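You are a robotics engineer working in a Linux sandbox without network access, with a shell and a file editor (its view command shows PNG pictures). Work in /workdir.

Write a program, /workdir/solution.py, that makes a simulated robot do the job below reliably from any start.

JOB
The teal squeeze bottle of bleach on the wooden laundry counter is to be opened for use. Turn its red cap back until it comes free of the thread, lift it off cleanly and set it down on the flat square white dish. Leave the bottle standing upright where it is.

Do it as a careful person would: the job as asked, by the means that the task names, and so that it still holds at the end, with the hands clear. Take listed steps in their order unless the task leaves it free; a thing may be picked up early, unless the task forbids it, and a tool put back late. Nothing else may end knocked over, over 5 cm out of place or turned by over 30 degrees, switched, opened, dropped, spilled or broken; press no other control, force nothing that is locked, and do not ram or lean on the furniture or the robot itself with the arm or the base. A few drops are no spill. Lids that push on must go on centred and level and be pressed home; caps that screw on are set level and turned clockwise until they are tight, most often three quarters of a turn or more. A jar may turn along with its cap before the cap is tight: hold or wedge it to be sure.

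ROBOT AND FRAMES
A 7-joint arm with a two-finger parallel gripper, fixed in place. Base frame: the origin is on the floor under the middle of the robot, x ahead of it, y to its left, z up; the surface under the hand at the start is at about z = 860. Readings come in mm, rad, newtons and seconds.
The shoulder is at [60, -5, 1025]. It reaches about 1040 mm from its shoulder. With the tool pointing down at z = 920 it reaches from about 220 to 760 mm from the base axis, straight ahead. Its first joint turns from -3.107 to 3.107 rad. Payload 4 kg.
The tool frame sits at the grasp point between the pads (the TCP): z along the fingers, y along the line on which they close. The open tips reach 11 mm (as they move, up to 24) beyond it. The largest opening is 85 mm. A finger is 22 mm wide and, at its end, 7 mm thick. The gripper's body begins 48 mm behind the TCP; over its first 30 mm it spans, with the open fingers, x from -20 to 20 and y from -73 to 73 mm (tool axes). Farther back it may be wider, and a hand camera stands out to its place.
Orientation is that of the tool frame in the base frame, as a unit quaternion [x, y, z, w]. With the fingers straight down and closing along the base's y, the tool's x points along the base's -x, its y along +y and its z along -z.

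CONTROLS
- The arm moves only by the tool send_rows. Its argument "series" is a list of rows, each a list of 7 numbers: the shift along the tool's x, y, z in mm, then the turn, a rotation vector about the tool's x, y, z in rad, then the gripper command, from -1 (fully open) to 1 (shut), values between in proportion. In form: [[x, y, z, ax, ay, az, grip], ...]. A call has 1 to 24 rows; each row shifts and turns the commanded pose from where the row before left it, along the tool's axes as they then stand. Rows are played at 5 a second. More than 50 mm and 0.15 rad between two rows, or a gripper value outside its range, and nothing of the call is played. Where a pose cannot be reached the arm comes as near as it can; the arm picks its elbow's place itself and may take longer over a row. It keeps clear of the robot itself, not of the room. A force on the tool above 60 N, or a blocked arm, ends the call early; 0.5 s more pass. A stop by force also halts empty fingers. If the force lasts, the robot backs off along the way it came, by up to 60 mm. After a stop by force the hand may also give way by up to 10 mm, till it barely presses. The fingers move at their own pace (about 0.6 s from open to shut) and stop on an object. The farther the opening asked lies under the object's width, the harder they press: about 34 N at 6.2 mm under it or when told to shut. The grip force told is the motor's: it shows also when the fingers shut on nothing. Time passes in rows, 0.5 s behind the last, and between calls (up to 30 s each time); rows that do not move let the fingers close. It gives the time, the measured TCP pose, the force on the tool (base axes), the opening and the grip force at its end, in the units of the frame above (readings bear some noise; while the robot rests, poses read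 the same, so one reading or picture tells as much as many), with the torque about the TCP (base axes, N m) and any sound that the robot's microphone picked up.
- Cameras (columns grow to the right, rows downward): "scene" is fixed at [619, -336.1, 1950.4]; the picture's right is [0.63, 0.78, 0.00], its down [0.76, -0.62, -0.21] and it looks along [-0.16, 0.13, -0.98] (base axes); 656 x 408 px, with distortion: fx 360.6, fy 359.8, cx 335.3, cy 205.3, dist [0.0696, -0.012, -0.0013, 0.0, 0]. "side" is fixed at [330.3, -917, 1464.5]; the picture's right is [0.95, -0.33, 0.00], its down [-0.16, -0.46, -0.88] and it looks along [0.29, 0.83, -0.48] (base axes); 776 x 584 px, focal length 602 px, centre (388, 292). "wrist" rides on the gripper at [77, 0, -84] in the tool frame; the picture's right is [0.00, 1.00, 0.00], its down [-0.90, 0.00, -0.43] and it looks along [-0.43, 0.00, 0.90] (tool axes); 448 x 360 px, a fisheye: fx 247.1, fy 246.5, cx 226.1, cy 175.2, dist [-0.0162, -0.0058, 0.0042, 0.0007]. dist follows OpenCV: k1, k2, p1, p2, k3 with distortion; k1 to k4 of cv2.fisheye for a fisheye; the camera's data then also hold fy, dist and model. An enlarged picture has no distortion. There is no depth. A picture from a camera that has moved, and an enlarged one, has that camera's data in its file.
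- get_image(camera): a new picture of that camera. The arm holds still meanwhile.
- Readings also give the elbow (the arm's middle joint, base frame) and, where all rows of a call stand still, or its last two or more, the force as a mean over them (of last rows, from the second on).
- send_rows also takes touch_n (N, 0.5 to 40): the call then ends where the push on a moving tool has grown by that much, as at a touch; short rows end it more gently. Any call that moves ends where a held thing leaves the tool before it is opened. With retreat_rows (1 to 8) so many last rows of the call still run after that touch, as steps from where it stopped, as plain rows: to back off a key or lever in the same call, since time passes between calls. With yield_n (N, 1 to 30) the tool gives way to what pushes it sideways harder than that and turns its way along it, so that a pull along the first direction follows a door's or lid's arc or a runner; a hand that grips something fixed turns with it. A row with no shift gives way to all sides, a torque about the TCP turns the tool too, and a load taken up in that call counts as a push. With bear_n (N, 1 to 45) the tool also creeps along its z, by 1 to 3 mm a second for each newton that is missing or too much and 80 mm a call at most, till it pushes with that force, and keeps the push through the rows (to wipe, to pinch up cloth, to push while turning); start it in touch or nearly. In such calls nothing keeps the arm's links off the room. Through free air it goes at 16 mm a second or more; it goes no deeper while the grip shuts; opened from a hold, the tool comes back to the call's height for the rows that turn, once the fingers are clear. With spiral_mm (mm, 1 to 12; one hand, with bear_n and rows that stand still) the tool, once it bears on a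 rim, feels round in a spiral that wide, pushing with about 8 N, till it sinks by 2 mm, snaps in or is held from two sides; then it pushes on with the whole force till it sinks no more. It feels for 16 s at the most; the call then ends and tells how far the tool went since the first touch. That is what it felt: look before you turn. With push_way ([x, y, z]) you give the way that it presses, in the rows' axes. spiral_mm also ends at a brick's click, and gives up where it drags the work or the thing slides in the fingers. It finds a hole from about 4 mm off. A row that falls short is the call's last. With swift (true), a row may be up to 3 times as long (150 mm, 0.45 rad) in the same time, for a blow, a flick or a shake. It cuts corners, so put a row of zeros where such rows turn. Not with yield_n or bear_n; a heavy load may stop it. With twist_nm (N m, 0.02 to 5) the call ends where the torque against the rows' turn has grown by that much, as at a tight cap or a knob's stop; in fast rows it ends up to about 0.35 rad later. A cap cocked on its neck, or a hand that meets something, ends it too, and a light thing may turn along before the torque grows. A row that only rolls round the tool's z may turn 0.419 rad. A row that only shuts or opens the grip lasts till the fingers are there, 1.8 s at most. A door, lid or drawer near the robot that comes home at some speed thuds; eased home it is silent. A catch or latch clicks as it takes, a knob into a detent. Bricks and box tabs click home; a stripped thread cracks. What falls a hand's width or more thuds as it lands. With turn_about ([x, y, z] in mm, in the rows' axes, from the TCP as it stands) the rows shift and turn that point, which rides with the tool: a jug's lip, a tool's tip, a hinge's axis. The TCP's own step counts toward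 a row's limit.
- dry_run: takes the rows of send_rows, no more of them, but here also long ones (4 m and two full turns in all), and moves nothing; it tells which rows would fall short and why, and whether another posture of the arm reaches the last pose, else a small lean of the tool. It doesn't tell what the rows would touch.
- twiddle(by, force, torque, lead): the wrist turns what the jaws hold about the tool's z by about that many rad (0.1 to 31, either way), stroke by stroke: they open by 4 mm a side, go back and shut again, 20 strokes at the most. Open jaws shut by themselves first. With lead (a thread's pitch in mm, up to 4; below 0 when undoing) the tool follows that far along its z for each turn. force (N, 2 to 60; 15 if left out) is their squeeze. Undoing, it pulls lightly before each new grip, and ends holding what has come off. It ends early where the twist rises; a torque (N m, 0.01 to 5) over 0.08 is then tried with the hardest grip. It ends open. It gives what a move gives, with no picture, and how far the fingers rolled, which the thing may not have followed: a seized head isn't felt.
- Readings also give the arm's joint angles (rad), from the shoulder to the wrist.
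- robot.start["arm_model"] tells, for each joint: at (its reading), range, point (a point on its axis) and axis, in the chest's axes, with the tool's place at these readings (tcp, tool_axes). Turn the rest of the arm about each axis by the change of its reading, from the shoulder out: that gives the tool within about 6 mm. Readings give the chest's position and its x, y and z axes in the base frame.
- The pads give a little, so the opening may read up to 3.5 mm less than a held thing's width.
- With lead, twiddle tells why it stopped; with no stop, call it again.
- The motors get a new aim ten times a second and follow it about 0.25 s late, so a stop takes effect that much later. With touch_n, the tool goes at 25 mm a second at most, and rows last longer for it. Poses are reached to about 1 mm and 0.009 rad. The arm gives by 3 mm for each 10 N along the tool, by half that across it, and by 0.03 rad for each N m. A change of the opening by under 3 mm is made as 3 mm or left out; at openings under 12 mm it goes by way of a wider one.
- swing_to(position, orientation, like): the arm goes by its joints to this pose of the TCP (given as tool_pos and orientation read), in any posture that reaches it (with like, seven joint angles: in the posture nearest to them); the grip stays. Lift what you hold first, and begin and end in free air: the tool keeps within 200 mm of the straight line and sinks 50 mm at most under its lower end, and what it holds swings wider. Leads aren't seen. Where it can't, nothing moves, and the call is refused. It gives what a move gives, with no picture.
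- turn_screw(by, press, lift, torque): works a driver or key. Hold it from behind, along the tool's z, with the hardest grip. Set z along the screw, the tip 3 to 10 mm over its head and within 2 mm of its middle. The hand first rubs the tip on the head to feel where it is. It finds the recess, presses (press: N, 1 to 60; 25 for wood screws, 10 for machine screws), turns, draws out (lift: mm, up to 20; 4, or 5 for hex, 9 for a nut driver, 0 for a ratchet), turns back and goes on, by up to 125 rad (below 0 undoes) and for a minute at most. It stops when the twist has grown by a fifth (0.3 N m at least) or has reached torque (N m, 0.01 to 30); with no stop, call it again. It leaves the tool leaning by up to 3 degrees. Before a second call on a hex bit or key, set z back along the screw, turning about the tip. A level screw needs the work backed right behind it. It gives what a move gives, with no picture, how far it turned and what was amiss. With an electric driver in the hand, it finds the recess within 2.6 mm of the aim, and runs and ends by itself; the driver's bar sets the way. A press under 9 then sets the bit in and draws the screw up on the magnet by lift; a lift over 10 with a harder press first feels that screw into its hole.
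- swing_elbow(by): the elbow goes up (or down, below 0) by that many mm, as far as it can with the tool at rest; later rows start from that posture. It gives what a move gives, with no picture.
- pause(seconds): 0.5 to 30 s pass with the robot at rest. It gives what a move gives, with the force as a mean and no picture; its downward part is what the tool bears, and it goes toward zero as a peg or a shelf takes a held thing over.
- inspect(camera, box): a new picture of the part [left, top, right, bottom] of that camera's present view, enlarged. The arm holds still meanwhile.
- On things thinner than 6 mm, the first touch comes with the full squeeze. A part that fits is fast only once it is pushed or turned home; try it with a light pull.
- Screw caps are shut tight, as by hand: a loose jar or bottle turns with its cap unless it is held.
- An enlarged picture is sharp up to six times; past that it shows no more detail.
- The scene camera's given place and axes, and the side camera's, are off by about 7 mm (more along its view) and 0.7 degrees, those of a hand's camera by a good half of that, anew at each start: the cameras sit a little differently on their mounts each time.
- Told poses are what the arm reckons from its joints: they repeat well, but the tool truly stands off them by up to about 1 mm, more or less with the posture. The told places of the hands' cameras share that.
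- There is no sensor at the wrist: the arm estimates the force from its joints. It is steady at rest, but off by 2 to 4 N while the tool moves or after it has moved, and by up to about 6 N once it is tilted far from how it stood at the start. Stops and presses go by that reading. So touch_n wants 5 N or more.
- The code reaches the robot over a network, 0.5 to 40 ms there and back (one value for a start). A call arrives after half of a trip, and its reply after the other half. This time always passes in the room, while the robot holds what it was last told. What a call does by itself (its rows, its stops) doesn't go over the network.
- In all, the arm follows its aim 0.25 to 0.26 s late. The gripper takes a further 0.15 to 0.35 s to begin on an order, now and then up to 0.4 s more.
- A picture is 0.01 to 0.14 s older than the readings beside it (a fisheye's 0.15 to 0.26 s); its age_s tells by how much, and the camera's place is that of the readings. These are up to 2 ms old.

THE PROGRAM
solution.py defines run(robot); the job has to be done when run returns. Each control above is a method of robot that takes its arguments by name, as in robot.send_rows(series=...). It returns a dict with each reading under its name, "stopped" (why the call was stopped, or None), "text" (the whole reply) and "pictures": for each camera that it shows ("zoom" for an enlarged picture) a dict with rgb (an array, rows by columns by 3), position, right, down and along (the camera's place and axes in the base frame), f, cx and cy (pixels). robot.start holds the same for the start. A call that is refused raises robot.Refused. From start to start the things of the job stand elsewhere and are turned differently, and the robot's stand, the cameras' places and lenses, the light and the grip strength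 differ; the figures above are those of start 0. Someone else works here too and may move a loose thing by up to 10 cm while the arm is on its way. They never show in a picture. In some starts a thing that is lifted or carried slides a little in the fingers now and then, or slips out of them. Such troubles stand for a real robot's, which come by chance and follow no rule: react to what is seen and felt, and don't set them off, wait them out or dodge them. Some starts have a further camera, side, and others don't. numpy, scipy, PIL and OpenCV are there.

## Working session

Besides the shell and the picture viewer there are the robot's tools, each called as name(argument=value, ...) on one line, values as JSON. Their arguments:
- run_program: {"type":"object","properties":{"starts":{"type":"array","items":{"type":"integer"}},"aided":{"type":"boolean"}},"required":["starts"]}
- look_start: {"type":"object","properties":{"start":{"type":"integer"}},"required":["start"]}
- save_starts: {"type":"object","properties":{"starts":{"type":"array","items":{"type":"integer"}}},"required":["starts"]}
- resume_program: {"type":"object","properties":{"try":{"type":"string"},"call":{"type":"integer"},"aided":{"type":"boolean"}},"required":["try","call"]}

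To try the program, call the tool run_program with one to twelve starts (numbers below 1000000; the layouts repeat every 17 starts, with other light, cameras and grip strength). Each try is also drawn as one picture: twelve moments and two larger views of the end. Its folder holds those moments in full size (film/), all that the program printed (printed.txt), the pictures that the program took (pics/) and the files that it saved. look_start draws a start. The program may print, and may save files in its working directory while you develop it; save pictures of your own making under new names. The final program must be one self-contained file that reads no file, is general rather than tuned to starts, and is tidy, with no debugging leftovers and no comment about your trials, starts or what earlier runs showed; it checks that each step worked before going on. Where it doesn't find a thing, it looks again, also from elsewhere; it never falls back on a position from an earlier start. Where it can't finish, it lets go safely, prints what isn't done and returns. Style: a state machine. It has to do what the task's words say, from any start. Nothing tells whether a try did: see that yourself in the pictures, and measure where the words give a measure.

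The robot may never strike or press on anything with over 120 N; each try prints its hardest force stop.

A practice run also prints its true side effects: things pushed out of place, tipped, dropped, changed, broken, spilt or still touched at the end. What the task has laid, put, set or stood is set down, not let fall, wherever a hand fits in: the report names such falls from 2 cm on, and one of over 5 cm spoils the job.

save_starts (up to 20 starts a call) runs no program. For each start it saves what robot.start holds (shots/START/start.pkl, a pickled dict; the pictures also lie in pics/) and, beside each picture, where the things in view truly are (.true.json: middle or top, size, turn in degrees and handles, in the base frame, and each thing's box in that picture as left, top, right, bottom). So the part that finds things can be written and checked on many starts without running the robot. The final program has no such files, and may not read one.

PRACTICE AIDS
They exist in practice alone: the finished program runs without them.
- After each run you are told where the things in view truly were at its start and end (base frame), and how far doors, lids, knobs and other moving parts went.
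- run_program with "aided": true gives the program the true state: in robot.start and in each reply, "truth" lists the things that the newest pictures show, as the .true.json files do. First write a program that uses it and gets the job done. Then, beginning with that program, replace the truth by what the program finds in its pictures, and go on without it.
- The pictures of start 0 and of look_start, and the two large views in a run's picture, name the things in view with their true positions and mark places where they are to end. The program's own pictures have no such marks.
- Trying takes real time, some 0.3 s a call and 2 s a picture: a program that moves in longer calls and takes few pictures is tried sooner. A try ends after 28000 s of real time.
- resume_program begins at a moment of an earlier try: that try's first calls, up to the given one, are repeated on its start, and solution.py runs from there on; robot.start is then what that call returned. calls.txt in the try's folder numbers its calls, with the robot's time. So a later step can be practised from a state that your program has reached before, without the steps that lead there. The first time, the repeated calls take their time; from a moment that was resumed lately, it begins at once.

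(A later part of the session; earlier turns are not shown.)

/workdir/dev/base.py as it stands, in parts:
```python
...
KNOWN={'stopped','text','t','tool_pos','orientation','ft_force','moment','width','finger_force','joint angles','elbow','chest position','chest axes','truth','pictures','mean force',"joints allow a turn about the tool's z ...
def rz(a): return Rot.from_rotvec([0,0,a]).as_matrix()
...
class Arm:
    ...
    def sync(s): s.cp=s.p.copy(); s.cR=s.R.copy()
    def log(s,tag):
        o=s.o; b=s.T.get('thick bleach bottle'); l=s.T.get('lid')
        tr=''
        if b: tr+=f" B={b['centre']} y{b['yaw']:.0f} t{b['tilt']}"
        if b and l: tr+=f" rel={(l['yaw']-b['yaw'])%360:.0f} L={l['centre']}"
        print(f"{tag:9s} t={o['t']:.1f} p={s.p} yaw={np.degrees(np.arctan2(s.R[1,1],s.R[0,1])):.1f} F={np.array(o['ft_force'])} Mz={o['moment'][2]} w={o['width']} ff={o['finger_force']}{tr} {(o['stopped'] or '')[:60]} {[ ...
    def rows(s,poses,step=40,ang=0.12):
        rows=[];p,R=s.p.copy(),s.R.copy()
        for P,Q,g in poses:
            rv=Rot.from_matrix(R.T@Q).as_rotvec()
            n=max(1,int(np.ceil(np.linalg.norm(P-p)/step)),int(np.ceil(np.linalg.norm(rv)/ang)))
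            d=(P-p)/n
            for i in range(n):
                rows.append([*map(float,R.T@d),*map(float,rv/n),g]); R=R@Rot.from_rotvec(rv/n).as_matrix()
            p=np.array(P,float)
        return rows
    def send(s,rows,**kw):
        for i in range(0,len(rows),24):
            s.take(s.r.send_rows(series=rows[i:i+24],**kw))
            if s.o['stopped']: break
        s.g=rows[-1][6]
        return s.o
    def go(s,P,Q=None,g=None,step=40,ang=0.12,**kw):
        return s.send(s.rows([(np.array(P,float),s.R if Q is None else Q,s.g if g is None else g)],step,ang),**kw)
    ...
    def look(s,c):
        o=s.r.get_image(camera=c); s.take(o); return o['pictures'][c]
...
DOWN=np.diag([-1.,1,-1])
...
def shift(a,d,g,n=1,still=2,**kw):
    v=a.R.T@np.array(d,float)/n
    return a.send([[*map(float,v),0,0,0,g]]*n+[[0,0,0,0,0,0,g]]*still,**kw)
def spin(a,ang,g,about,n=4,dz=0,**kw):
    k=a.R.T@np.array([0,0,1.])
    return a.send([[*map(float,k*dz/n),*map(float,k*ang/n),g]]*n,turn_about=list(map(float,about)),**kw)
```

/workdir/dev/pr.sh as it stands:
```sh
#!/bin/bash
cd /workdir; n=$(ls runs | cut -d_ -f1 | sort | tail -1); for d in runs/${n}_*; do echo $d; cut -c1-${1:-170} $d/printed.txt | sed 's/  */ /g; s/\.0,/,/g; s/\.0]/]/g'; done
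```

run_program(starts=[5,0], aided=true)

```text
start 5: the program ran to its end; ended at 67 s after 42 calls; force stops 0; side effects: bleach/cap is still touched; picture: runs/007_start5/film.png
truly, at the start (base frame, mm): thick bleach bottle middle [524.0, -137.0, 991.0], turned 99.0 degrees; tablet dish middle [410.0, -297.0, 864.0], turned 93.0 degrees; hand spa dial middle [572.0, 141.0, 897.0], turned to 0.0 degrees (shut 0.0, open 120.0); bath thermometer middle [387.0, 327.0, 868.0], turned -81.0 degrees; rolled face cloth middle [451.0, 412.0, 886.0]; thermometer button middle [373.0, 410.0, 878.0], slid to -0.0 (shut 0.0, open 3.0); lid middle [524.0, -137.0, 1112.0], turned 99.0 degrees; rolled face cloth middle [536.0, 419.0, 886.0]
truly, at the end (base frame, mm): thick bleach bottle middle [526.0, -145.0, 992.0], turned 114.0 degrees; tablet dish middle [410.0, -297.0, 864.0], turned 93.0 degrees; lid middle [525.0, -149.0, 1113.0], turned 115.0 degrees; spin dryer crank middle [705.0, -211.0, 1013.0], turned to 0.0 degrees (shut 0.0, open 360.0); spin dryer lid middle [716.0, -410.0, 1014.0], turned to -0.0 degrees (shut 0.0, open 95.0); hand spa dial middle [572.0, 141.0, 897.0], turned to 0.0 degrees (shut 0.0, open 120.0); hand spa middle [668.0, 98.0, 915.0], turned -86.0 degrees; spin dryer basket middle [720.0, -410.0, 932.0], turned to 0.0 degrees (shut 0.0, open 360.0)
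truly, parts that move: hand spa dial turns from 0 (shut) to 120 (open) degrees: 0 at the start, 0 to 0 on the way, 0 at the end; thermometer button slides from 0 (shut) to 3 (open) mm: -0 at the start, -0 to -0 on the way, -0 at the end; spin dryer crank turns from 0 (shut) to 360 (open) degrees: 0 at the start, 0 to 0 on the way, 0 at the end; spin dryer lid turns from 0 (shut) to 95 (open) degrees: -0 at the start, -0 to -0 on the way, -0 at the end; spin dryer basket turns from 0 (shut) to 360 (open) degrees: 0 at the start, 0 to 0 on the way, 0 at the end
Mz=0.0 w=20.9 ff=0.5 B=[524.0, -137.0, 992.0] y99 t0 rel=0 L=[524.0, -137.0, 1112.0]  
  push    t=28.8 p=[ 513.7 -128.5 1147.6] yaw=-129.3 F=[-3.4 -0.5 30.2] Mz=-0.02 w=20.9 ff=0.7 B=[524.0, -137.0, 992.0] y99 t0 rel=0 L=[524.0, -137.0, 1112.0]  
 at35     t=28.8 p=[ 513.7 -128.5 1147.6] yaw=-129.3 F=[-3.4 -0.5 30.2] Mz=-0.02 w=20.9 ff=0.7 B=[524.0, -137.0, 992.0] y99 t0 rel=0 L=[524.0, -137.0, 1112.0]  
turn35    t=30.3 p=[ 513.5 -131.5 1147.7] yaw=-121.8 F=[-2.  -2.6 31.2] Mz=-0.19 w=20.9 ff=0.5 B=[525.0, -139.0, 991.0] y105 t0 rel=0 L=[525.0, -139.0, 1112.0]  
 at45     t=35.6 p=[ 512.4 -132.5 1147.1] yaw=-121.4 F=[-5.6 -2.1 43. ] Mz=0.0 w=16.7 ff=2.2 B=[525.0, -139.0, 992.0] y105 t0 rel=0 L=[525.0, -139.0, 1112.0]  
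turn45    t=36.9 p=[ 511.9 -135.5 1147.2] yaw=-113.9 F=[-5.9 -2.6 39.9] Mz=-0.09 w=16.0 ff=0.3 B=[526.0, -141.0, 992.0] y109 t0 rel=1 L=[526.0, -141.0, 1112.0]  
 at50     t=41.4 p=[ 511.4 -136.  1146.9] yaw=-113.4 F=[-3.6 -2.1 48.3] Mz=0.06 w=16.0 ff=0.7 B=[526.0, -141.0, 991.0] y109 t0 rel=0 L=[526.0, -141.0, 1112.0]  
turn50    t=42.7 p=[ 511.5 -140.  1146.9] yaw=-106.0 F=[-6.  -4.3 49.5] Mz=-0.21 w=17.1 ff=4.6 B=[527.0, -142.0, 992.0] y113 t0 rel=0 L=[527.0, -142.0, 1112.0]  
 at55     t=47.1 p=[ 511.3 -140.3 1146.8] yaw=-105.7 F=[-4.4 -2.3 53.2] Mz=-0.16 w=17.5 ff=4.1 B=[527.0, -142.0, 991.0] y113 t0 rel=1 L=[527.0, -142.0, 1112.0]  
turn55    t=49.2 p=[ 510.9 -144.  1146.3] yaw=-97.3 F=[-4.8 -6.3 57.6] Mz=-0.02 w=20.5 ff=12.0 B=[527.0, -142.0, 991.0] y114 t0 rel=1 L=[527.0, -142.0, 1112.0]  
 at55     t=56.2 p=[ 510.3 -143.1 1146.5] yaw=-96.7 F=[-1.7 -2.9 54.9] Mz=0.31 w=17.9 ff=3.3 B=[527.0, -142.0, 991.0] y114 t0 rel=0 L=[527.0, -142.0, 1112.0]  
turn55    t=58.1 p=[ 511.8 -145.6 1145.4] yaw=-89.5 F=[ 6.1 -7.  50.8] Mz=0.24 w=27.4 ff=5.6 B=[527.0, -142.0, 992.0] y114 t0 rel=1 L=[527.0, -142.0, 1112.0]  
 at55     t=63.1 p=[ 511.  -146.3 1146.1] yaw=-88.9 F=[-3.2 -3.8 51.5] Mz=0.25 w=19.8 ff=5.3 B=[527.0, -142.0, 991.0] y114 t0 rel=1 L=[527.0, -142.0, 1112.0]  
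turn55    t=65.0 p=[ 511.6 -147.2 1146.1] yaw=-80.9 F=[-1.2 -3.8 49.5] Mz=0.22 w=14.4 ff=10.7 B=[527.0, -142.0, 991.0] y114 t0 rel=1 L=[527.0, -142.0, 1112.0]  
up        t=67.1 p=[ 509.  -148.1 1149.5] yaw=-81.3 F=[ 1.5 -1.5  3.3] Mz=0.35 w=20.1 ff=0.0 B=[526.0, -145.0, 992.0] y114 t2 rel=1 L=[525.0, -149.0, 1113.0] stopped in row 10: the held thing left the tool; the command [('stopped in row 10', 'the held thing left the tool; the commanded pose is now the measured one')]

start 0: the program ran to its end; ended at 62 s after 42 calls; force stops 0; side effects: bleach was pushed out of place; picture: runs/007_start0/film.png
truly, at the start (base frame, mm): thick bleach bottle middle [744.0, -331.0, 991.0], turned -45.0 degrees; tablet dish middle [322.0, -342.0, 864.0], turned 3.0 degrees; hand spa dial middle [528.0, 65.0, 897.0], turned to 0.0 degrees (shut 0.0, open 120.0); bath thermometer middle [376.0, 280.0, 868.0], turned -90.0 degrees; rolled face cloth middle [454.0, 353.0, 886.0]; thermometer button middle [376.0, 364.0, 878.0], slid to -0.0 (shut 0.0, open 3.0)
truly, at the end (base frame, mm): thick bleach bottle middle [749.0, -343.0, 991.0], turned -11.0 degrees; tablet dish middle [322.0, -342.0, 864.0], turned 3.0 degrees; lid middle [749.0, -343.0, 1113.0], turned -11.0 degrees; spin dryer crank middle [599.0, -304.0, 1013.0], turned to 0.0 degrees (shut 0.0, open 360.0); spin dryer lid middle [577.0, -502.0, 1014.0], turned to -0.0 degrees (shut 0.0, open 95.0); spin dryer basket middle [581.0, -502.0, 932.0], turned to 0.0 degrees (shut 0.0, open 360.0); hand spa plug middle [861.0, 54.0, 1090.0], turned -95.0 degrees
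truly, parts that move: hand spa dial turns from 0 (shut) to 120 (open) degrees: 0 at the start, 0 to 0 on the way, 0 at the end; thermometer button slides from 0 (shut) to 3 (open) mm: -0 at the start, -0 to -0 on the way, -0 at the end; hot towel cabinet switch turns from -7 (shut) to 7 (open) degrees: -7 at the start, -7 to -7 on the way, -7 at the end; spin dryer crank turns from 0 (shut) to 360 (open) degrees: 0 at the start, 0 to 0 on the way, 0 at the end; spin dryer lid turns from 0 (shut) to 95 (open) degrees: -0 at the start, -0 to -0 on the way, -0 at the end; spin dryer basket turns from 0 (shut) to 360 (open) degrees: 0 at the start, 0 to 0 on the way, 0 at the end
0, 992.0] y-45 t0 rel=0 L=[744.0, -331.0, 1112.0]  
  push    t=28.1 p=[ 734.8 -321.4 1148.7] yaw=-138.7 F=[ 0.  -0.3 20.2] Mz=-0.22 w=20.2 ff=0.4 B=[745.0, -331.0, 992.0] y-45 t0 rel=0 L=[745.0, -331.0, 1113.0]  
 at35     t=28.1 p=[ 734.8 -321.4 1148.7] yaw=-138.7 F=[ 0.  -0.3 20.2] Mz=-0.22 w=20.2 ff=0.4 B=[745.0, -331.0, 992.0] y-45 t0 rel=0 L=[745.0, -331.0, 1113.0]  
turn35    t=29.4 p=[ 732.1 -325.4 1148.6] yaw=-131.3 F=[-1.6 -1.9 18.4] Mz=-0.33 w=20.2 ff=0.0 B=[744.0, -334.0, 991.0] y-38 t0 rel=0 L=[744.0, -334.0, 1112.0]  
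 at45     t=33.9 p=[ 731.6 -325.4 1148.2] yaw=-131.2 F=[-1.6 -1.4 28.8] Mz=-0.34 w=20.2 ff=0.6 B=[744.0, -334.0, 991.0] y-38 t0 rel=0 L=[744.0, -334.0, 1112.0]  
turn45    t=35.2 p=[ 730.4 -327.5 1148. ] yaw=-123.3 F=[-1.3 -1.3 23.7] Mz=-0.51 w=20.2 ff=1.0 B=[744.0, -335.0, 991.0] y-34 t0 rel=0 L=[744.0, -335.0, 1112.0]  
 at50     t=40.2 p=[ 731.5 -328.6 1148.4] yaw=-123.3 F=[ 0.  -1.4  6.3] Mz=-0.11 w=20.2 ff=0.1 B=[745.0, -336.0, 992.0] y-34 t0 rel=0 L=[745.0, -336.0, 1113.0]  [('stops so far', 1)]
turn50    t=41.6 p=[ 730.2 -331.7 1148.3] yaw=-115.6 F=[ 0.6 -2.7  6.9] Mz=-0.22 w=20.2 ff=1.0 B=[745.0, -338.0, 992.0] y-27 t0 rel=0 L=[745.0, -338.0, 1113.0]  [('stops so far', 1)]
 at55     t=46.1 p=[ 729.6 -332.6 1147.8] yaw=-115.3 F=[-1.1 -2.5 16.8] Mz=-0.1 w=20.2 ff=0.5 B=[745.0, -338.0, 992.0] y-27 t0 rel=0 L=[745.0, -339.0, 1113.0]  [('stops so far', 1)]
turn55    t=47.6 p=[ 730.2 -335.4 1147.6] yaw=-107.7 F=[ 0.2 -1.4 16.4] Mz=-0.33 w=20.2 ff=0.7 B=[746.0, -340.0, 991.0] y-21 t0 rel=0 L=[746.0, -340.0, 1112.0]  [('stops so far', 1)]
 at55     t=52.1 p=[ 729.9 -335.3 1147.2] yaw=-107.7 F=[-0.7 -0.2 26.7] Mz=-0.3 w=20.2 ff=0.8 B=[746.0, -340.0, 991.0] y-21 t0 rel=0 L=[746.0, -340.0, 1112.0]  [('stops so far', 1)]
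turn55    t=53.4 p=[ 729.4 -337.6 1146.9] yaw=-100.1 F=[ 0.7 -0.1 28.1] Mz=-0.58 w=20.5 ff=1.3 B=[747.0, -340.0, 991.0] y-19 t0 rel=1 L=[747.0, -340.0, 1112.0]  [('stops so far', 1)]
 at55     t=58.4 p=[ 730.9 -338.2 1147.4] yaw=-99.9 F=[0.6 0.7 6.5] Mz=-0.22 w=20.2 ff=0.4 B=[748.0, -340.0, 992.0] y-18 t0 rel=0 L=[749.0, -340.0, 1113.0]  [('stops so far', 2)]
turn55    t=59.9 p=[ 731.1 -341.5 1146.9] yaw=-92.2 F=[ 0.6 -3.5  6.5] Mz=0.05 w=20.2 ff=0.4 B=[749.0, -342.0, 992.0] y-11 t0 rel=0 L=[749.0, -342.0, 1113.0]  [('stops so far', 2)]
up        t=62.4 p=[ 731.5 -340.3 1180.7] yaw=-92.0 F=[ 0.9 -2.6 -4.4] Mz=-0.01 w=20.2 ff=0.0 B=[749.0, -343.0, 991.0] y-11 t0 rel=0 L=[749.0, -343.0, 1113.0]  [('stops so far', 2)]
```

```bash
cd /workdir; dev/pr.sh
```

```text
runs/007_start0
[-0.188, 0.024, -0.424, 1.778, -0.827, 0.429, 1.435]
above t=16.5 p=[ 734.6 -321.8 1154.7] yaw=-138.7 F=[-0.6 -0.2 -1.1] Mz=-0.15 w=20.2 ff=0.2 B=[744, -331, 991] y-45 t0 rel=0 L=[744, -331, 1112] 
touch t=19.1 p=[ 734.8 -321.1 1149.6] yaw=-138.7 F=[ 0.6 -2. 1.3] Mz=-0.18 w=20.2 ff=0.3 B=[744, -331, 991] y-45 t0 rel=0 L=[744, -331, 1112] stopped in
 push t=20.2 p=[ 734.7 -321.1 1149.4] yaw=-138.7 F=[ 0.5 -1.7 3.8] Mz=-0.2 w=20.2 ff=0.4 B=[744, -331, 991] y-45 t0 rel=0 L=[744, -331, 1112] 
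 push t=21.3 p=[ 734.7 -321.1 1149.2] yaw=-138.7 F=[-1. -1.2 6.2] Mz=-0.2 w=20.2 ff=0.4 B=[744, -331, 992] y-45 t0 rel=0 L=[744, -331, 1112] 
 push t=22.4 p=[ 734.7 -321.1 1149.1] yaw=-138.6 F=[-1.9 -1.3 8.6] Mz=-0.1 w=20.2 ff=0.3 B=[744, -331, 992] y-45 t0 rel=0 L=[744, -331, 1112] 
 push t=23.6 p=[ 735. -321.6 1149.1] yaw=-138.6 F=[-1.1 -0.3 9.4] Mz=-0.21 w=20.2 ff=0.6 B=[745, -331, 992] y-45 t0 rel=1 L=[745, -331, 1113] 
 at20 t=23.6 p=[ 735. -321.6 1149.1] yaw=-138.6 F=[-1.1 -0.3 9.4] Mz=-0.21 w=20.2 ff=0.6 B=[745, -331, 992] y-45 t0 rel=1 L=[745, -331, 1113] 
 push t=24.7 p=[ 734.5 -321.1 1148.9] yaw=-138.6 F=[-1.4 -0.8 11.7] Mz=-0.18 w=20.2 ff=0.1 B=[744, -331, 992] y-44 t0 rel=0 L=[744, -331, 1112] 
 push t=25.8 p=[ 734.9 -321.3 1148.9] yaw=-138.8 F=[-0.4 -0.5 14.8] Mz=-0.17 w=20.2 ff=0.2 B=[745, -331, 992] y-45 t0 rel=0 L=[745, -331, 1113] 
 push t=26.9 p=[ 734.4 -320.9 1148.7] yaw=-138.8 F=[ 0. -0.4 17.2] Mz=-0.18 w=20.2 ff=0.3 B=[744, -331, 992] y-45 t0 rel=0 L=[744, -331, 1112] 
 push t=28.1 p=[ 734.8 -321.4 1148.7] yaw=-138.7 F=[ 0. -0.3 20.2] Mz=-0.22 w=20.2 ff=0.4 B=[745, -331, 992] y-45 t0 rel=0 L=[745, -331, 1113] 
 at35 t=28.1 p=[ 734.8 -321.4 1148.7] yaw=-138.7 F=[ 0. -0.3 20.2] Mz=-0.22 w=20.2 ff=0.4 B=[745, -331, 992] y-45 t0 rel=0 L=[745, -331, 1113] 
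turn35 t=29.4 p=[ 732.1 -325.4 1148.6] yaw=-131.3 F=[-1.6 -1.9 18.4] Mz=-0.33 w=20.2 ff=0.0 B=[744, -334, 991] y-38 t0 rel=0 L=[744, -334, 1112] 
 at45 t=33.9 p=[ 731.6 -325.4 1148.2] yaw=-131.2 F=[-1.6 -1.4 28.8] Mz=-0.34 w=20.2 ff=0.6 B=[744, -334, 991] y-38 t0 rel=0 L=[744, -334, 1112] 
turn45 t=35.2 p=[ 730.4 -327.5 1148. ] yaw=-123.3 F=[-1.3 -1.3 23.7] Mz=-0.51 w=20.2 ff=1.0 B=[744, -335, 991] y-34 t0 rel=0 L=[744, -335, 1112] 
 at50 t=40.2 p=[ 731.5 -328.6 1148.4] yaw=-123.3 F=[ 0. -1.4 6.3] Mz=-0.11 w=20.2 ff=0.1 B=[745, -336, 992] y-34 t0 rel=0 L=[745, -336, 1113] [('stops 
turn50 t=41.6 p=[ 730.2 -331.7 1148.3] yaw=-115.6 F=[ 0.6 -2.7 6.9] Mz=-0.22 w=20.2 ff=1.0 B=[745, -338, 992] y-27 t0 rel=0 L=[745, -338, 1113] [('stops 
 at55 t=46.1 p=[ 729.6 -332.6 1147.8] yaw=-115.3 F=[-1.1 -2.5 16.8] Mz=-0.1 w=20.2 ff=0.5 B=[745, -338, 992] y-27 t0 rel=0 L=[745, -339, 1113] [('stops s
turn55 t=47.6 p=[ 730.2 -335.4 1147.6] yaw=-107.7 F=[ 0.2 -1.4 16.4] Mz=-0.33 w=20.2 ff=0.7 B=[746, -340, 991] y-21 t0 rel=0 L=[746, -340, 1112] [('stops 
 at55 t=52.1 p=[ 729.9 -335.3 1147.2] yaw=-107.7 F=[-0.7 -0.2 26.7] Mz=-0.3 w=20.2 ff=0.8 B=[746, -340, 991] y-21 t0 rel=0 L=[746, -340, 1112] [('stops s
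turn55 t=53.4 p=[ 729.4 -337.6 1146.9] yaw=-100.1 F=[ 0.7 -0.1 28.1] Mz=-0.58 w=20.5 ff=1.3 B=[747, -340, 991] y-19 t0 rel=1 L=[747, -340, 1112] [('stops 
 at55 t=58.4 p=[ 730.9 -338.2 1147.4] yaw=-99.9 F=[0.6 0.7 6.5] Mz=-0.22 w=20.2 ff=0.4 B=[748, -340, 992] y-18 t0 rel=0 L=[749, -340, 1113] [('stops so f
turn55 t=59.9 p=[ 731.1 -341.5 1146.9] yaw=-92.2 F=[ 0.6 -3.5 6.5] Mz=0.05 w=20.2 ff=0.4 B=[749, -342, 992] y-11 t0 rel=0 L=[749, -342, 1113] [('stops so
up t=62.4 p=[ 731.5 -340.3 1180.7] yaw=-92.0 F=[ 0.9 -2.6 -4.4] Mz=-0.01 w=20.2 ff=0.0 B=[749, -343, 991] y-11 t0 rel=0 L=[749, -343, 1113] [('stops s
runs/007_start5
[-0.23, 0, -0.414, 1.698, -0.826, 0.614, 1.471]
above t=17.2 p=[ 513.8 -128.5 1154.2] yaw=-129.4 F=[-1.7 -0.8 1.1] Mz=0.32 w=20.5 ff=0.1 B=[524, -137, 991] y99 t0 rel=0 L=[524, -137, 1112] 
touch t=19.9 p=[ 514.1 -128.6 1148.5] yaw=-129.5 F=[-0.4 -2. 2.3] Mz=0.28 w=20.5 ff=0.0 B=[524, -137, 991] y99 t0 rel=0 L=[524, -137, 1112] stopped in r
 push t=21.0 p=[ 514. -128.6 1148.3] yaw=-129.4 F=[-0.6 -2.2 6.9] Mz=0.28 w=20.5 ff=0.1 B=[524, -137, 991] y99 t0 rel=0 L=[524, -137, 1112] 
 push t=22.1 p=[ 514.4 -128.8 1148.1] yaw=-129.4 F=[-2. -0.7 11.8] Mz=0.15 w=20.5 ff=0.1 B=[524, -137, 992] y99 t0 rel=0 L=[524, -137, 1113] 
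 push t=23.2 p=[ 514.4 -128.6 1148. ] yaw=-129.3 F=[-2.5 -1.3 13.6] Mz=0.17 w=20.5 ff=0.1 B=[524, -137, 992] y99 t0 rel=0 L=[524, -137, 1113] 
 push t=24.3 p=[ 513.9 -128.6 1148. ] yaw=-129.3 F=[-1.6 -1.5 16. ] Mz=0.11 w=20.5 ff=0.1 B=[524, -137, 991] y99 t0 rel=0 L=[524, -137, 1112] 
 at20 t=24.3 p=[ 513.9 -128.6 1148. ] yaw=-129.3 F=[-1.6 -1.5 16. ] Mz=0.11 w=20.5 ff=0.1 B=[524, -137, 991] y99 t0 rel=0 L=[524, -137, 1112] 
 push t=25.4 p=[ 514.3 -128.7 1147.9] yaw=-129.2 F=[-2.3 -0.4 19.7] Mz=0.02 w=20.9 ff=0.3 B=[524, -137, 992] y99 t0 rel=0 L=[524, -137, 1113] 
 push t=26.5 p=[ 514.1 -128.6 1147.7] yaw=-129.3 F=[-2.7 -0.5 24.7] Mz=0.0 w=20.9 ff=0.1 B=[524, -137, 992] y99 t0 rel=0 L=[524, -137, 1112] 
 push t=27.6 p=[ 513.9 -128.6 1147.6] yaw=-129.4 F=[-3.2 -0.5 28.4] Mz=0.0 w=20.9 ff=0.5 B=[524, -137, 992] y99 t0 rel=0 L=[524, -137, 1112] 
 push t=28.8 p=[ 513.7 -128.5 1147.6] yaw=-129.3 F=[-3.4 -0.5 30.2] Mz=-0.02 w=20.9 ff=0.7 B=[524, -137, 992] y99 t0 rel=0 L=[524, -137, 1112] 
 at35 t=28.8 p=[ 513.7 -128.5 1147.6] yaw=-129.3 F=[-3.4 -0.5 30.2] Mz=-0.02 w=20.9 ff=0.7 B=[524, -137, 992] y99 t0 rel=0 L=[524, -137, 1112] 
turn35 t=30.3 p=[ 513.5 -131.5 1147.7] yaw=-121.8 F=[-2. -2.6 31.2] Mz=-0.19 w=20.9 ff=0.5 B=[525, -139, 991] y105 t0 rel=0 L=[525, -139, 1112] 
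 at45 t=35.6 p=[ 512.4 -132.5 1147.1] yaw=-121.4 F=[-5.6 -2.1 43. ] Mz=0.0 w=16.7 ff=2.2 B=[525, -139, 992] y105 t0 rel=0 L=[525, -139, 1112] 
turn45 t=36.9 p=[ 511.9 -135.5 1147.2] yaw=-113.9 F=[-5.9 -2.6 39.9] Mz=-0.09 w=16.0 ff=0.3 B=[526, -141, 992] y109 t0 rel=1 L=[526, -141, 1112] 
 at50 t=41.4 p=[ 511.4 -136. 1146.9] yaw=-113.4 F=[-3.6 -2.1 48.3] Mz=0.06 w=16.0 ff=0.7 B=[526, -141, 991] y109 t0 rel=0 L=[526, -141, 1112] 
turn50 t=42.7 p=[ 511.5 -140. 1146.9] yaw=-106.0 F=[-6. -4.3 49.5] Mz=-0.21 w=17.1 ff=4.6 B=[527, -142, 992] y113 t0 rel=0 L=[527, -142, 1112] 
 at55 t=47.1 p=[ 511.3 -140.3 1146.8] yaw=-105.7 F=[-4.4 -2.3 53.2] Mz=-0.16 w=17.5 ff=4.1 B=[527, -142, 991] y113 t0 rel=1 L=[527, -142, 1112] 
turn55 t=49.2 p=[ 510.9 -144. 1146.3] yaw=-97.3 F=[-4.8 -6.3 57.6] Mz=-0.02 w=20.5 ff=12.0 B=[527, -142, 991] y114 t0 rel=1 L=[527, -142, 1112] 
 at55 t=56.2 p=[ 510.3 -143.1 1146.5] yaw=-96.7 F=[-1.7 -2.9 54.9] Mz=0.31 w=17.9 ff=3.3 B=[527, -142, 991] y114 t0 rel=0 L=[527, -142, 1112] 
turn55 t=58.1 p=[ 511.8 -145.6 1145.4] yaw=-89.5 F=[ 6.1 -7. 50.8] Mz=0.24 w=27.4 ff=5.6 B=[527, -142, 992] y114 t0 rel=1 L=[527, -142, 1112] 
 at55 t=63.1 p=[ 511. -146.3 1146.1] yaw=-88.9 F=[-3.2 -3.8 51.5] Mz=0.25 w=19.8 ff=5.3 B=[527, -142, 991] y114 t0 rel=1 L=[527, -142, 1112] 
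turn55 t=65.0 p=[ 511.6 -147.2 1146.1] yaw=-80.9 F=[-1.2 -3.8 49.5] Mz=0.22 w=14.4 ff=10.7 B=[527, -142, 991] y114 t0 rel=1 L=[527, -142, 1112] 
up t=67.1 p=[ 509. -148.1 1149.5] yaw=-81.3 F=[ 1.5 -1.5 3.3] Mz=0.35 w=20.1 ff=0.0 B=[526, -145, 992] y114 t2 rel=1 L=[525, -149, 1113] stopped in r
```

```bash
cd /workdir; grep -n -i "stop\|block" runs/007_start0/printed.txt | grep -v "so far" | cut -c150-500; sed -n 20,26p runs/007_start0/calls.txt
python3 - <<'EOF'
s=open('/workdir/dev/base.py').read()
s=s[:s.index("    def log(")]+'''    def log(s,tag):
        o=s.o; b=s.T.get('thick bleach bottle'); l=s.T.get('lid')
        tr=''; f=lambda v,n=1:','.join(f'{x:.{n}f}' for x in v)
        if b:
            if not hasattr(s,'b0'): s.b0=b
            tr+=f" dB={f(np.array(b['centre'][:2])-s.b0['centre'][:2],0)} y{(b['yaw']-s.b0['yaw']+180)%360-180:.0f} t{b['tilt']}"
        if b and l: tr+=f" rel={(l['yaw']-b['yaw']+5)%360-5:.0f} dL={f(np.array(l['centre'])-[*s.b0['centre'][:2],1112],0)}"
        print(f"{tag} p={f(s.p)} a={np.degrees(np.arctan2(s.R[1,1],s.R[0,1])):.1f} th={np.degrees(np.arccos(-s.R[2,2])):.1f} ro={np.degrees(s.R[2,1]):.1f} F={f(o['ft_force'])} M={f(o['moment'],2)} w={o['width']}/{o['finger_force']}{tr} {(o['stopped'] or '')[:70]} {[(k,o[k]) for k in o if k not in KNOWN and not k.startswith('stop')] or ''}")
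'''+s[s.index("    def rows("):]
open('/workdir/dev/base.py','w').write(s)
EOF
cat > dev/e6.py <<'EOF'
def run(robot):
    a=Arm(robot)
    b=np.array(a.T['thick bleach bottle']['centre'])
    az=np.arctan2(b[1],b[0]-60)
    Q=rz(az-1.5)@DOWN
    g=1.0; C=[0,0,24]
    a.go([b[0],b[1],1200],Q,g); a.look('wrist')
    a.go([b[0],b[1],1160],Q,step=10); a.go([b[0],b[1],1156],Q,step=1)
    F0=np.array(a.o['ft_force'])*0
    shift(a,[0,0,-12],g,n=12,still=0,touch_n=6)
    for N in (15,25,30,35,40,45,50,55,55):
        for k in range(5):
            F=np.array(a.o['ft_force'])-F0
            e=N-F[2]
            if abs(e)<1.5 and np.hypot(*F[:2])<1.5: break
            shift(a,[F[0]*0.2,F[1]*0.2,-np.clip(e*0.4,-4,4)],g,still=1)
        if N>20: spin(a,0.1,g,C); a.log(f'turn{N}')
        if (a.T['lid']['yaw']-a.T['thick bleach bottle']['yaw']+5)%360>14: break
    shift(a,[0,0,40],g,n=8)
EOF
cat dev/base.py dev/e6.py > solution.py
```

```text
1.0, 1112.0] stopped in row 10: the force on the tool changed by as much  [('stopped in row 10', "the force on the tool changed by as much as was asked; the commanded pose now lies on the row's line, as far along as the tool got")]
20 33.9 s send_rows
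21 35.2 s send_rows
22 36.8 s send_rows
23 37.9 s send_rows
24 39.1 s send_rows
25 40.2 s send_rows
26 41.6 s send_rows
```

run_program(starts=[5,10,16], aided=true)

```text
start 5: the program ran to its end; ended at 42 s after 36 calls; force stops 0; side effects: none; picture: runs/008_start5/film.png
truly, at the start (base frame, mm): thick bleach bottle middle [524.0, -137.0, 991.0], turned 99.0 degrees; tablet dish middle [410.0, -297.0, 864.0], turned 93.0 degrees; hand spa dial middle [572.0, 141.0, 897.0], turned to 0.0 degrees (shut 0.0, open 120.0); bath thermometer middle [387.0, 327.0, 868.0], turned -81.0 degrees; rolled face cloth middle [451.0, 412.0, 886.0]; thermometer button middle [373.0, 410.0, 878.0], slid to -0.0 (shut 0.0, open 3.0); lid middle [524.0, -137.0, 1112.0], turned 99.0 degrees; rolled face cloth middle [536.0, 419.0, 886.0]
truly, at the end (base frame, mm): thick bleach bottle middle [524.0, -137.0, 991.0], turned 100.0 degrees; tablet dish middle [410.0, -297.0, 864.0], turned 93.0 degrees; lid middle [524.0, -137.0, 1113.0], turned 100.0 degrees; spin dryer crank middle [705.0, -211.0, 1013.0], turned to 0.0 degrees (shut 0.0, open 360.0); spin dryer lid middle [716.0, -410.0, 1014.0], turned to -0.0 degrees (shut 0.0, open 95.0); hand spa dial middle [572.0, 141.0, 897.0], turned to 0.0 degrees (shut 0.0, open 120.0); hand spa middle [668.0, 98.0, 915.0], turned -86.0 degrees; spin dryer basket middle [720.0, -410.0, 932.0], turned to 0.0 degrees (shut 0.0, open 360.0)
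truly, parts that move: hand spa dial turns from 0 (shut) to 120 (open) degrees: 0 at the start, 0 to 0 on the way, 0 at the end; thermometer button slides from 0 (shut) to 3 (open) mm: -0 at the start, -0 to -0 on the way, -0 at the end; spin dryer crank turns from 0 (shut) to 360 (open) degrees: 0 at the start, 0 to 0 on the way, 0 at the end; spin dryer lid turns from 0 (shut) to 95 (open) degrees: -0 at the start, -0 to -0 on the way, -0 at the end; spin dryer basket turns from 0 (shut) to 360 (open) degrees: 0 at the start, 0 to 0 on the way, 0 at the end
turn25 p=523.5,-137.5,1149.8 a=-6.6 th=0.8 ro=0.8 F=-0.1,0.3,23.5 M=0.00,-0.24,0.00 w=0.0/20.0 dB=0,0 y0 t0 rel=0 dL=0,0,0  
turn30 p=523.5,-137.5,1149.9 a=-1.0 th=1.5 ro=1.5 F=0.6,0.8,28.9 M=0.04,-0.19,-0.19 w=0.0/20.2 dB=0,0 y0 t0 rel=0 dL=0,0,0  
turn35 p=523.6,-137.3,1149.8 a=4.5 th=1.7 ro=1.7 F=1.0,-3.0,34.4 M=0.35,-0.14,-0.23 w=0.0/19.4 dB=0,0 y0 t0 rel=0 dL=0,0,0  
turn40 p=523.6,-137.7,1149.7 a=10.4 th=2.1 ro=2.1 F=-1.4,2.5,40.8 M=0.12,-0.32,-0.28 w=0.0/20.3 dB=0,0 y0 t0 rel=1 dL=0,0,0  
turn45 p=523.6,-137.6,1149.7 a=15.7 th=2.3 ro=2.3 F=1.8,0.8,44.4 M=0.12,-0.03,-0.23 w=0.0/20.4 dB=0,0 y0 t0 rel=1 dL=0,0,0  
turn50 p=524.0,-137.4,1149.7 a=21.4 th=2.2 ro=2.2 F=-0.2,1.2,51.4 M=-0.11,-0.01,-0.33 w=0.0/19.9 dB=0,0 y0 t0 rel=1 dL=0,0,0  
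turn55 p=524.3,-137.2,1149.6 a=27.0 th=2.8 ro=2.8 F=1.3,-0.5,53.5 M=0.06,-0.29,-0.46 w=0.0/19.8 dB=0,0 y1 t0 rel=0 dL=0,0,0  
turn55 p=525.0,-137.0,1149.6 a=33.2 th=2.5 ro=2.5 F=-0.3,3.1,53.8 M=-0.27,-0.19,-0.43 w=0.0/20.1 dB=0,0 y1 t0 rel=0 dL=0,0,0

start 10: the program ran to its end; ended at 40 s after 35 calls; force stops 0; side effects: none; picture: runs/008_start10/film.png
truly, at the start (base frame, mm): thick bleach bottle middle [318.0, 382.0, 991.0], turned -56.0 degrees; tablet dish middle [79.0, 340.0, 864.0], turned -51.0 degrees; lid middle [318.0, 382.0, 1112.0], turned -56.0 degrees; spin dryer crank middle [293.0, 619.0, 1013.0], turned to 0.0 degrees (shut 0.0, open 360.0)
truly, at the end (base frame, mm): thick bleach bottle middle [318.0, 382.0, 991.0], turned -55.0 degrees; tablet dish middle [79.0, 340.0, 864.0], turned -51.0 degrees; lid middle [318.0, 382.0, 1112.0], turned -55.0 degrees; spin dryer crank middle [293.0, 619.0, 1013.0], turned to 0.0 degrees (shut 0.0, open 360.0); spin dryer lid middle [492.0, 610.0, 1014.0], turned to -0.0 degrees (shut 0.0, open 95.0); spin dryer basket middle [492.0, 614.0, 932.0], turned to 0.0 degrees (shut 0.0, open 360.0)
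truly, parts that move: spin dryer crank turns from 0 (shut) to 360 (open) degrees: 0 at the start, 0 to 0 on the way, 0 at the end; spin dryer lid turns from 0 (shut) to 95 (open) degrees: -0 at the start, -0 to -0 on the way, -0 at the end; spin dryer basket turns from 0 (shut) to 360 (open) degrees: 0 at the start, 0 to 0 on the way, 0 at the end
turn25 p=317.8,381.6,1150.5 a=65.2 th=1.1 ro=1.1 F=-0.9,0.9,24.3 M=-0.23,-0.06,-0.28 w=0.0/19.4 dB=0,0 y0 t0 rel=0 dL=0,0,0  
turn30 p=317.7,381.7,1150.2 a=70.9 th=1.5 ro=1.5 F=1.5,1.3,29.7 M=-0.19,0.10,-0.25 w=0.0/19.0 dB=0,0 y0 t0 rel=0 dL=0,0,0  
turn35 p=317.7,382.5,1150.5 a=76.5 th=1.7 ro=1.6 F=1.3,1.2,34.1 M=-0.15,-0.08,-0.22 w=0.0/19.6 dB=0,0 y0 t0 rel=1 dL=0,0,0  
turn40 p=318.0,382.9,1150.4 a=82.2 th=1.8 ro=1.8 F=0.5,1.8,40.0 M=-0.11,0.09,-0.29 w=0.0/19.0 dB=0,0 y0 t0 rel=1 dL=0,0,0  
turn45 p=318.3,383.7,1150.0 a=87.9 th=2.0 ro=2.0 F=0.0,1.3,44.0 M=-0.19,0.09,-0.36 w=0.0/18.7 dB=0,0 y1 t0 rel=0 dL=0,0,0  
turn50 p=318.1,384.4,1150.1 a=93.6 th=2.3 ro=2.2 F=0.1,1.4,47.8 M=-0.03,0.13,-0.31 w=0.0/19.3 dB=0,0 y1 t0 rel=0 dL=0,0,0  
turn55 p=318.1,385.1,1150.2 a=99.4 th=2.8 ro=2.7 F=-1.1,3.0,55.2 M=-0.10,-0.02,-0.43 w=0.0/19.3 dB=0,0 y1 t0 rel=0 dL=0,0,0  
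turn55 p=317.8,386.1,1150.2 a=105.1 th=2.3 ro=2.2 F=0.3,1.0,53.9 M=-0.09,0.02,-0.43 w=0.0/19.1 dB=0,0 y1 t0 rel=0 dL=0,0,0

start 16: the program ran to its end; ended at 34 s after 28 calls; force stops 0; side effects: none; picture: runs/008_start16/film.png
truly, at the start (base frame, mm): thick bleach bottle middle [381.0, 222.0, 991.0], turned 46.0 degrees; tablet dish middle [569.0, 30.0, 864.0], turned 138.0 degrees; lid middle [381.0, 222.0, 1112.0], turned 46.0 degrees; spin dryer crank middle [637.0, 287.0, 1013.0], turned to 0.0 degrees (shut 0.0, open 360.0)
truly, at the end (base frame, mm): thick bleach bottle middle [381.0, 222.0, 991.0], turned 47.0 degrees; tablet dish middle [569.0, 30.0, 864.0], turned 138.0 degrees; lid middle [381.0, 222.0, 1112.0], turned 47.0 degrees; spin dryer crank middle [637.0, 287.0, 1013.0], turned to 0.0 degrees (shut 0.0, open 360.0); hand spa dial middle [311.0, 473.0, 897.0], turned to 0.0 degrees (shut 0.0, open 120.0); hand spa middle [412.0, 501.0, 915.0], turned -46.0 degrees; spin dryer lid middle [773.0, 141.0, 1014.0], turned to -0.0 degrees (shut 0.0, open 95.0)
truly, parts that move: spin dryer crank turns from 0 (shut) to 360 (open) degrees: 0 at the start, 0 to 0 on the way, 0 at the end; hand spa dial turns from 0 (shut) to 120 (open) degrees: 0 at the start, 0 to 0 on the way, 0 at the end; spin dryer lid turns from 0 (shut) to 95 (open) degrees: -0 at the start, -0 to -0 on the way, -0 at the end
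turn25 p=381.6,222.1,1149.4 a=44.1 th=0.5 ro=0.5 F=0.8,0.2,24.9 M=-0.22,0.06,-0.18 w=0.0/21.4 dB=0,0 y0 t0 rel=0 dL=0,0,0  
turn30 p=381.5,222.4,1149.4 a=49.5 th=0.9 ro=0.9 F=1.6,1.1,28.7 M=-0.19,0.08,-0.27 w=0.0/22.0 dB=0,0 y0 t0 rel=0 dL=0,0,0  
turn35 p=382.0,223.0,1149.2 a=55.5 th=0.9 ro=0.8 F=1.7,-0.4,34.2 M=-0.04,0.15,-0.22 w=0.0/21.6 dB=0,0 y0 t0 rel=0 dL=0,0,0  
turn40 p=382.1,223.2,1149.4 a=61.2 th=1.5 ro=1.4 F=0.4,-0.5,39.0 M=0.04,0.03,-0.20 w=0.0/21.5 dB=0,0 y0 t0 rel=0 dL=0,0,0  
turn45 p=382.3,224.1,1149.3 a=66.7 th=1.4 ro=1.4 F=3.6,1.7,43.1 M=-0.22,0.27,-0.52 w=0.0/22.3 dB=0,0 y0 t0 rel=1 dL=0,0,0  
turn50 p=382.6,224.5,1149.3 a=72.5 th=1.4 ro=1.4 F=1.0,0.8,50.1 M=0.15,-0.09,-0.12 w=0.0/21.7 dB=0,0 y0 t0 rel=1 dL=0,0,0  
turn55 p=383.0,225.5,1149.2 a=78.1 th=1.5 ro=1.5 F=1.2,0.6,54.9 M=0.04,-0.05,-0.25 w=0.0/21.8 dB=0,0 y1 t0 rel=0 dL=0,0,0  
turn55 p=383.1,225.9,1149.2 a=83.8 th=1.6 ro=1.6 F=1.0,1.2,53.8 M=-0.03,-0.08,-0.30 w=0.0/21.8 dB=0,0 y1 t0 rel=0 dL=0,0,0
```

```bash
cd /workdir; cat >> dev/base.py <<'EOF'
def tilt_err(a,Q):
    rv=Rot.from_matrix(Q@a.R.T).as_rotvec()
    up=Q.T@[0,0,1.]; now=a.R@up
    return np.cross(now,[0,0,1.])
def servo(a,N,Q,g,C,F0,kz=0.4,kl=0.2,its=6,tol=1.5):
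    for k in range(its):
        F=np.array(a.o['ft_force'])-F0; e=N-F[2]; w=tilt_err(a,Q)
        if abs(e)<1.5 and np.hypot(*F[:2])<tol and np.linalg.norm(w)<0.005: break
        d=np.array([F[0]*kl,F[1]*kl,-np.clip(e*kz,-6,6)])
        a.send([[*map(float,a.R.T@d),*map(float,a.R.T@w),g],[0,0,0,0,0,0,g]],turn_about=list(map(float,C)))
        if a.o['stopped']: a.log('STOP'); print(a.o['stopped'])
def rel(a): return (a.T['lid']['yaw']-a.T['thick bleach bottle']['yaw']+5)%360-5
EOF
cat > dev/e7.py <<'EOF'
def run(robot):
    a=Arm(robot)
    b=np.array(a.T['thick bleach bottle']['centre'])
    az=np.arctan2(b[1],b[0]-60)
    Q=rz(az-1.5)@DOWN
    g=-1.0
    a.go([b[0],b[1],1200],Q,g); a.look('wrist')
    a.go([b[0],b[1],1100],Q,step=20); a.go([b[0],b[1],1092],Q,step=2)
    F0=np.zeros(3)
    shift(a,[0,0,-36],g,n=18,still=0,touch_n=6); a.log('touch'); C=[0,0,a.p[2]-1126]
    a.look('wrist')
    for N in (15,25,30,35,40,45,50,55,55):
        servo(a,N,Q,g,C,F0)
        if N>20: spin(a,0.08,g,C); a.log(f'turn{N}')
        if rel(a)>9: break
    shift(a,[0,0,40],g,n=8)
EOF
cat dev/base.py dev/e7.py > solution.py
```

```text
(no output)
```

run_program(starts=[5,10], aided=true)

```text
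start 5: the program ran to its end; ended at 38 s after 33 calls; force stops 0; side effects: none; picture: runs/009_start5/film.png
truly, at the start (base frame, mm): thick bleach bottle middle [524.0, -137.0, 991.0], turned 99.0 degrees; tablet dish middle [410.0, -297.0, 864.0], turned 93.0 degrees; hand spa dial middle [572.0, 141.0, 897.0], turned to 0.0 degrees (shut 0.0, open 120.0); bath thermometer middle [387.0, 327.0, 868.0], turned -81.0 degrees; rolled face cloth middle [451.0, 412.0, 886.0]; thermometer button middle [373.0, 410.0, 878.0], slid to -0.0 (shut 0.0, open 3.0); lid middle [524.0, -137.0, 1112.0], turned 99.0 degrees; rolled face cloth middle [536.0, 419.0, 886.0]
truly, at the end (base frame, mm): thick bleach bottle middle [521.0, -137.0, 991.0], turned 113.0 degrees; tablet dish middle [410.0, -297.0, 864.0], turned 93.0 degrees; lid middle [521.0, -137.0, 1113.0], turned 124.0 degrees; spin dryer crank middle [705.0, -211.0, 1013.0], turned to 0.0 degrees (shut 0.0, open 360.0); hand spa dial middle [572.0, 141.0, 897.0], turned to 0.0 degrees (shut 0.0, open 120.0); spin dryer lid middle [716.0, -410.0, 1014.0], turned to -0.0 degrees (shut 0.0, open 95.0); hand spa middle [668.0, 98.0, 915.0], turned -86.0 degrees; spin dryer basket middle [720.0, -410.0, 932.0], turned to 0.0 degrees (shut 0.0, open 360.0)
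truly, parts that move: hand spa dial turns from 0 (shut) to 120 (open) degrees: 0 at the start, 0 to 0 on the way, 0 at the end; thermometer button slides from 0 (shut) to 3 (open) mm: -0 at the start, -0 to -0 on the way, -0 at the end; spin dryer crank turns from 0 (shut) to 360 (open) degrees: 0 at the start, 0 to 0 on the way, 0 at the end; spin dryer lid turns from 0 (shut) to 95 (open) degrees: -0 at the start, -0 to -0 on the way, -0 at the end; spin dryer basket turns from 0 (shut) to 360 (open) degrees: 0 at the start, 0 to 0 on the way, 0 at the end
touch p=524.0,-137.6,1078.2 a=-12.3 th=0.2 ro=0.2 F=-0.6,0.4,5.0 M=-0.01,-0.30,-0.02 w=85.1/0.1 dB=0,0 y0 t0 rel=0 dL=0,0,0 stopped in row 9: the force on the tool changed by as much as was aske 
turn25 p=523.5,-137.8,1077.8 a=-8.5 th=0.2 ro=0.2 F=-3.4,-1.3,23.6 M=0.07,-0.56,-0.21 w=85.1/0.1 dB=-1,0 y4 t0 rel=0 dL=-1,0,0  
turn30 p=522.1,-137.6,1077.8 a=-3.6 th=0.3 ro=0.0 F=-1.3,1.7,30.2 M=-0.09,-0.22,-0.37 w=85.1/0.0 dB=-2,0 y8 t0 rel=0 dL=-2,0,0  
turn35 p=522.0,-137.8,1077.8 a=0.6 th=0.3 ro=0.3 F=0.1,0.6,32.9 M=-0.26,-0.03,-0.46 w=85.1/0.1 dB=-3,-1 y12 t0 rel=1 dL=-3,-1,0  
turn40 p=521.4,-137.6,1077.6 a=5.3 th=0.1 ro=-0.1 F=-0.6,2.1,39.6 M=-0.44,-0.19,-0.39 w=85.1/0.2 dB=-3,0 y14 t0 rel=3 dL=-3,-1,0  
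turn45 p=521.5,-137.7,1077.6 a=9.8 th=0.0 ro=0.0 F=1.3,1.0,43.2 M=-0.19,-0.15,-0.53 w=85.1/0.0 dB=-3,0 y14 t0 rel=7 dL=-3,-1,1  
turn50 p=521.8,-137.7,1077.6 a=14.2 th=0.4 ro=0.3 F=0.7,0.4,50.2 M=0.04,-0.14,-0.50 w=85.1/0.0 dB=-3,0 y14 t0 rel=11 dL=-3,0,1

start 10: the program ran to its end; ended at 37 s after 32 calls; force stops 0; side effects: none; picture: runs/009_start10/film.png
truly, at the start (base frame, mm): thick bleach bottle middle [318.0, 382.0, 991.0], turned -56.0 degrees; tablet dish middle [79.0, 340.0, 864.0], turned -51.0 degrees; lid middle [318.0, 382.0, 1112.0], turned -56.0 degrees; spin dryer crank middle [293.0, 619.0, 1013.0], turned to 0.0 degrees (shut 0.0, open 360.0)
truly, at the end (base frame, mm): thick bleach bottle middle [319.0, 384.0, 991.0], turned -42.0 degrees; tablet dish middle [79.0, 340.0, 864.0], turned -51.0 degrees; lid middle [319.0, 384.0, 1113.0], turned -31.0 degrees; spin dryer crank middle [293.0, 619.0, 1013.0], turned to 0.0 degrees (shut 0.0, open 360.0); spin dryer lid middle [492.0, 610.0, 1014.0], turned to -0.0 degrees (shut 0.0, open 95.0); spin dryer basket middle [492.0, 614.0, 932.0], turned to 0.0 degrees (shut 0.0, open 360.0)
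truly, parts that move: spin dryer crank turns from 0 (shut) to 360 (open) degrees: 0 at the start, 0 to 0 on the way, 0 at the end; spin dryer lid turns from 0 (shut) to 95 (open) degrees: -0 at the start, -0 to -0 on the way, -0 at the end; spin dryer basket turns from 0 (shut) to 360 (open) degrees: 0 at the start, 0 to 0 on the way, 0 at the end
touch p=318.5,382.2,1078.9 a=60.3 th=0.0 ro=0.0 F=0.2,0.4,0.8 M=-0.13,0.03,0.06 w=85.1/0.1 dB=0,0 y0 t0 rel=0 dL=0,0,1 stopped in row 10: the force on the tool changed by as much as was ask 
turn25 p=318.5,382.6,1078.3 a=64.3 th=0.2 ro=0.1 F=0.1,1.6,25.0 M=-0.23,0.20,-0.27 w=85.1/0.0 dB=0,1 y4 t0 rel=0 dL=0,1,0  
turn30 p=318.2,383.3,1078.1 a=68.8 th=0.2 ro=0.1 F=1.0,2.2,29.6 M=-0.23,0.12,-0.31 w=85.1/0.1 dB=0,2 y8 t0 rel=0 dL=0,2,0  
turn35 p=318.4,383.4,1078.0 a=73.0 th=0.3 ro=0.1 F=1.5,1.9,35.8 M=-0.11,0.26,-0.38 w=85.1/0.1 dB=0,2 y11 t0 rel=1 dL=0,2,0  
turn40 p=318.4,383.6,1078.0 a=77.9 th=0.3 ro=-0.0 F=0.8,0.5,39.4 M=-0.11,0.30,-0.35 w=85.1/0.0 dB=1,2 y13 t0 rel=4 dL=1,2,0  
turn45 p=319.1,383.9,1077.9 a=82.0 th=0.2 ro=0.0 F=-0.9,-0.7,43.8 M=-0.12,0.09,-0.41 w=85.1/0.1 dB=1,2 y14 t0 rel=6 dL=1,2,1  
turn50 p=319.1,383.7,1077.9 a=87.1 th=0.3 ro=-0.2 F=-0.4,-0.2,51.0 M=-0.17,0.24,-0.41 w=85.1/0.1 dB=1,2 y14 t0 rel=11 dL=1,2,1
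```

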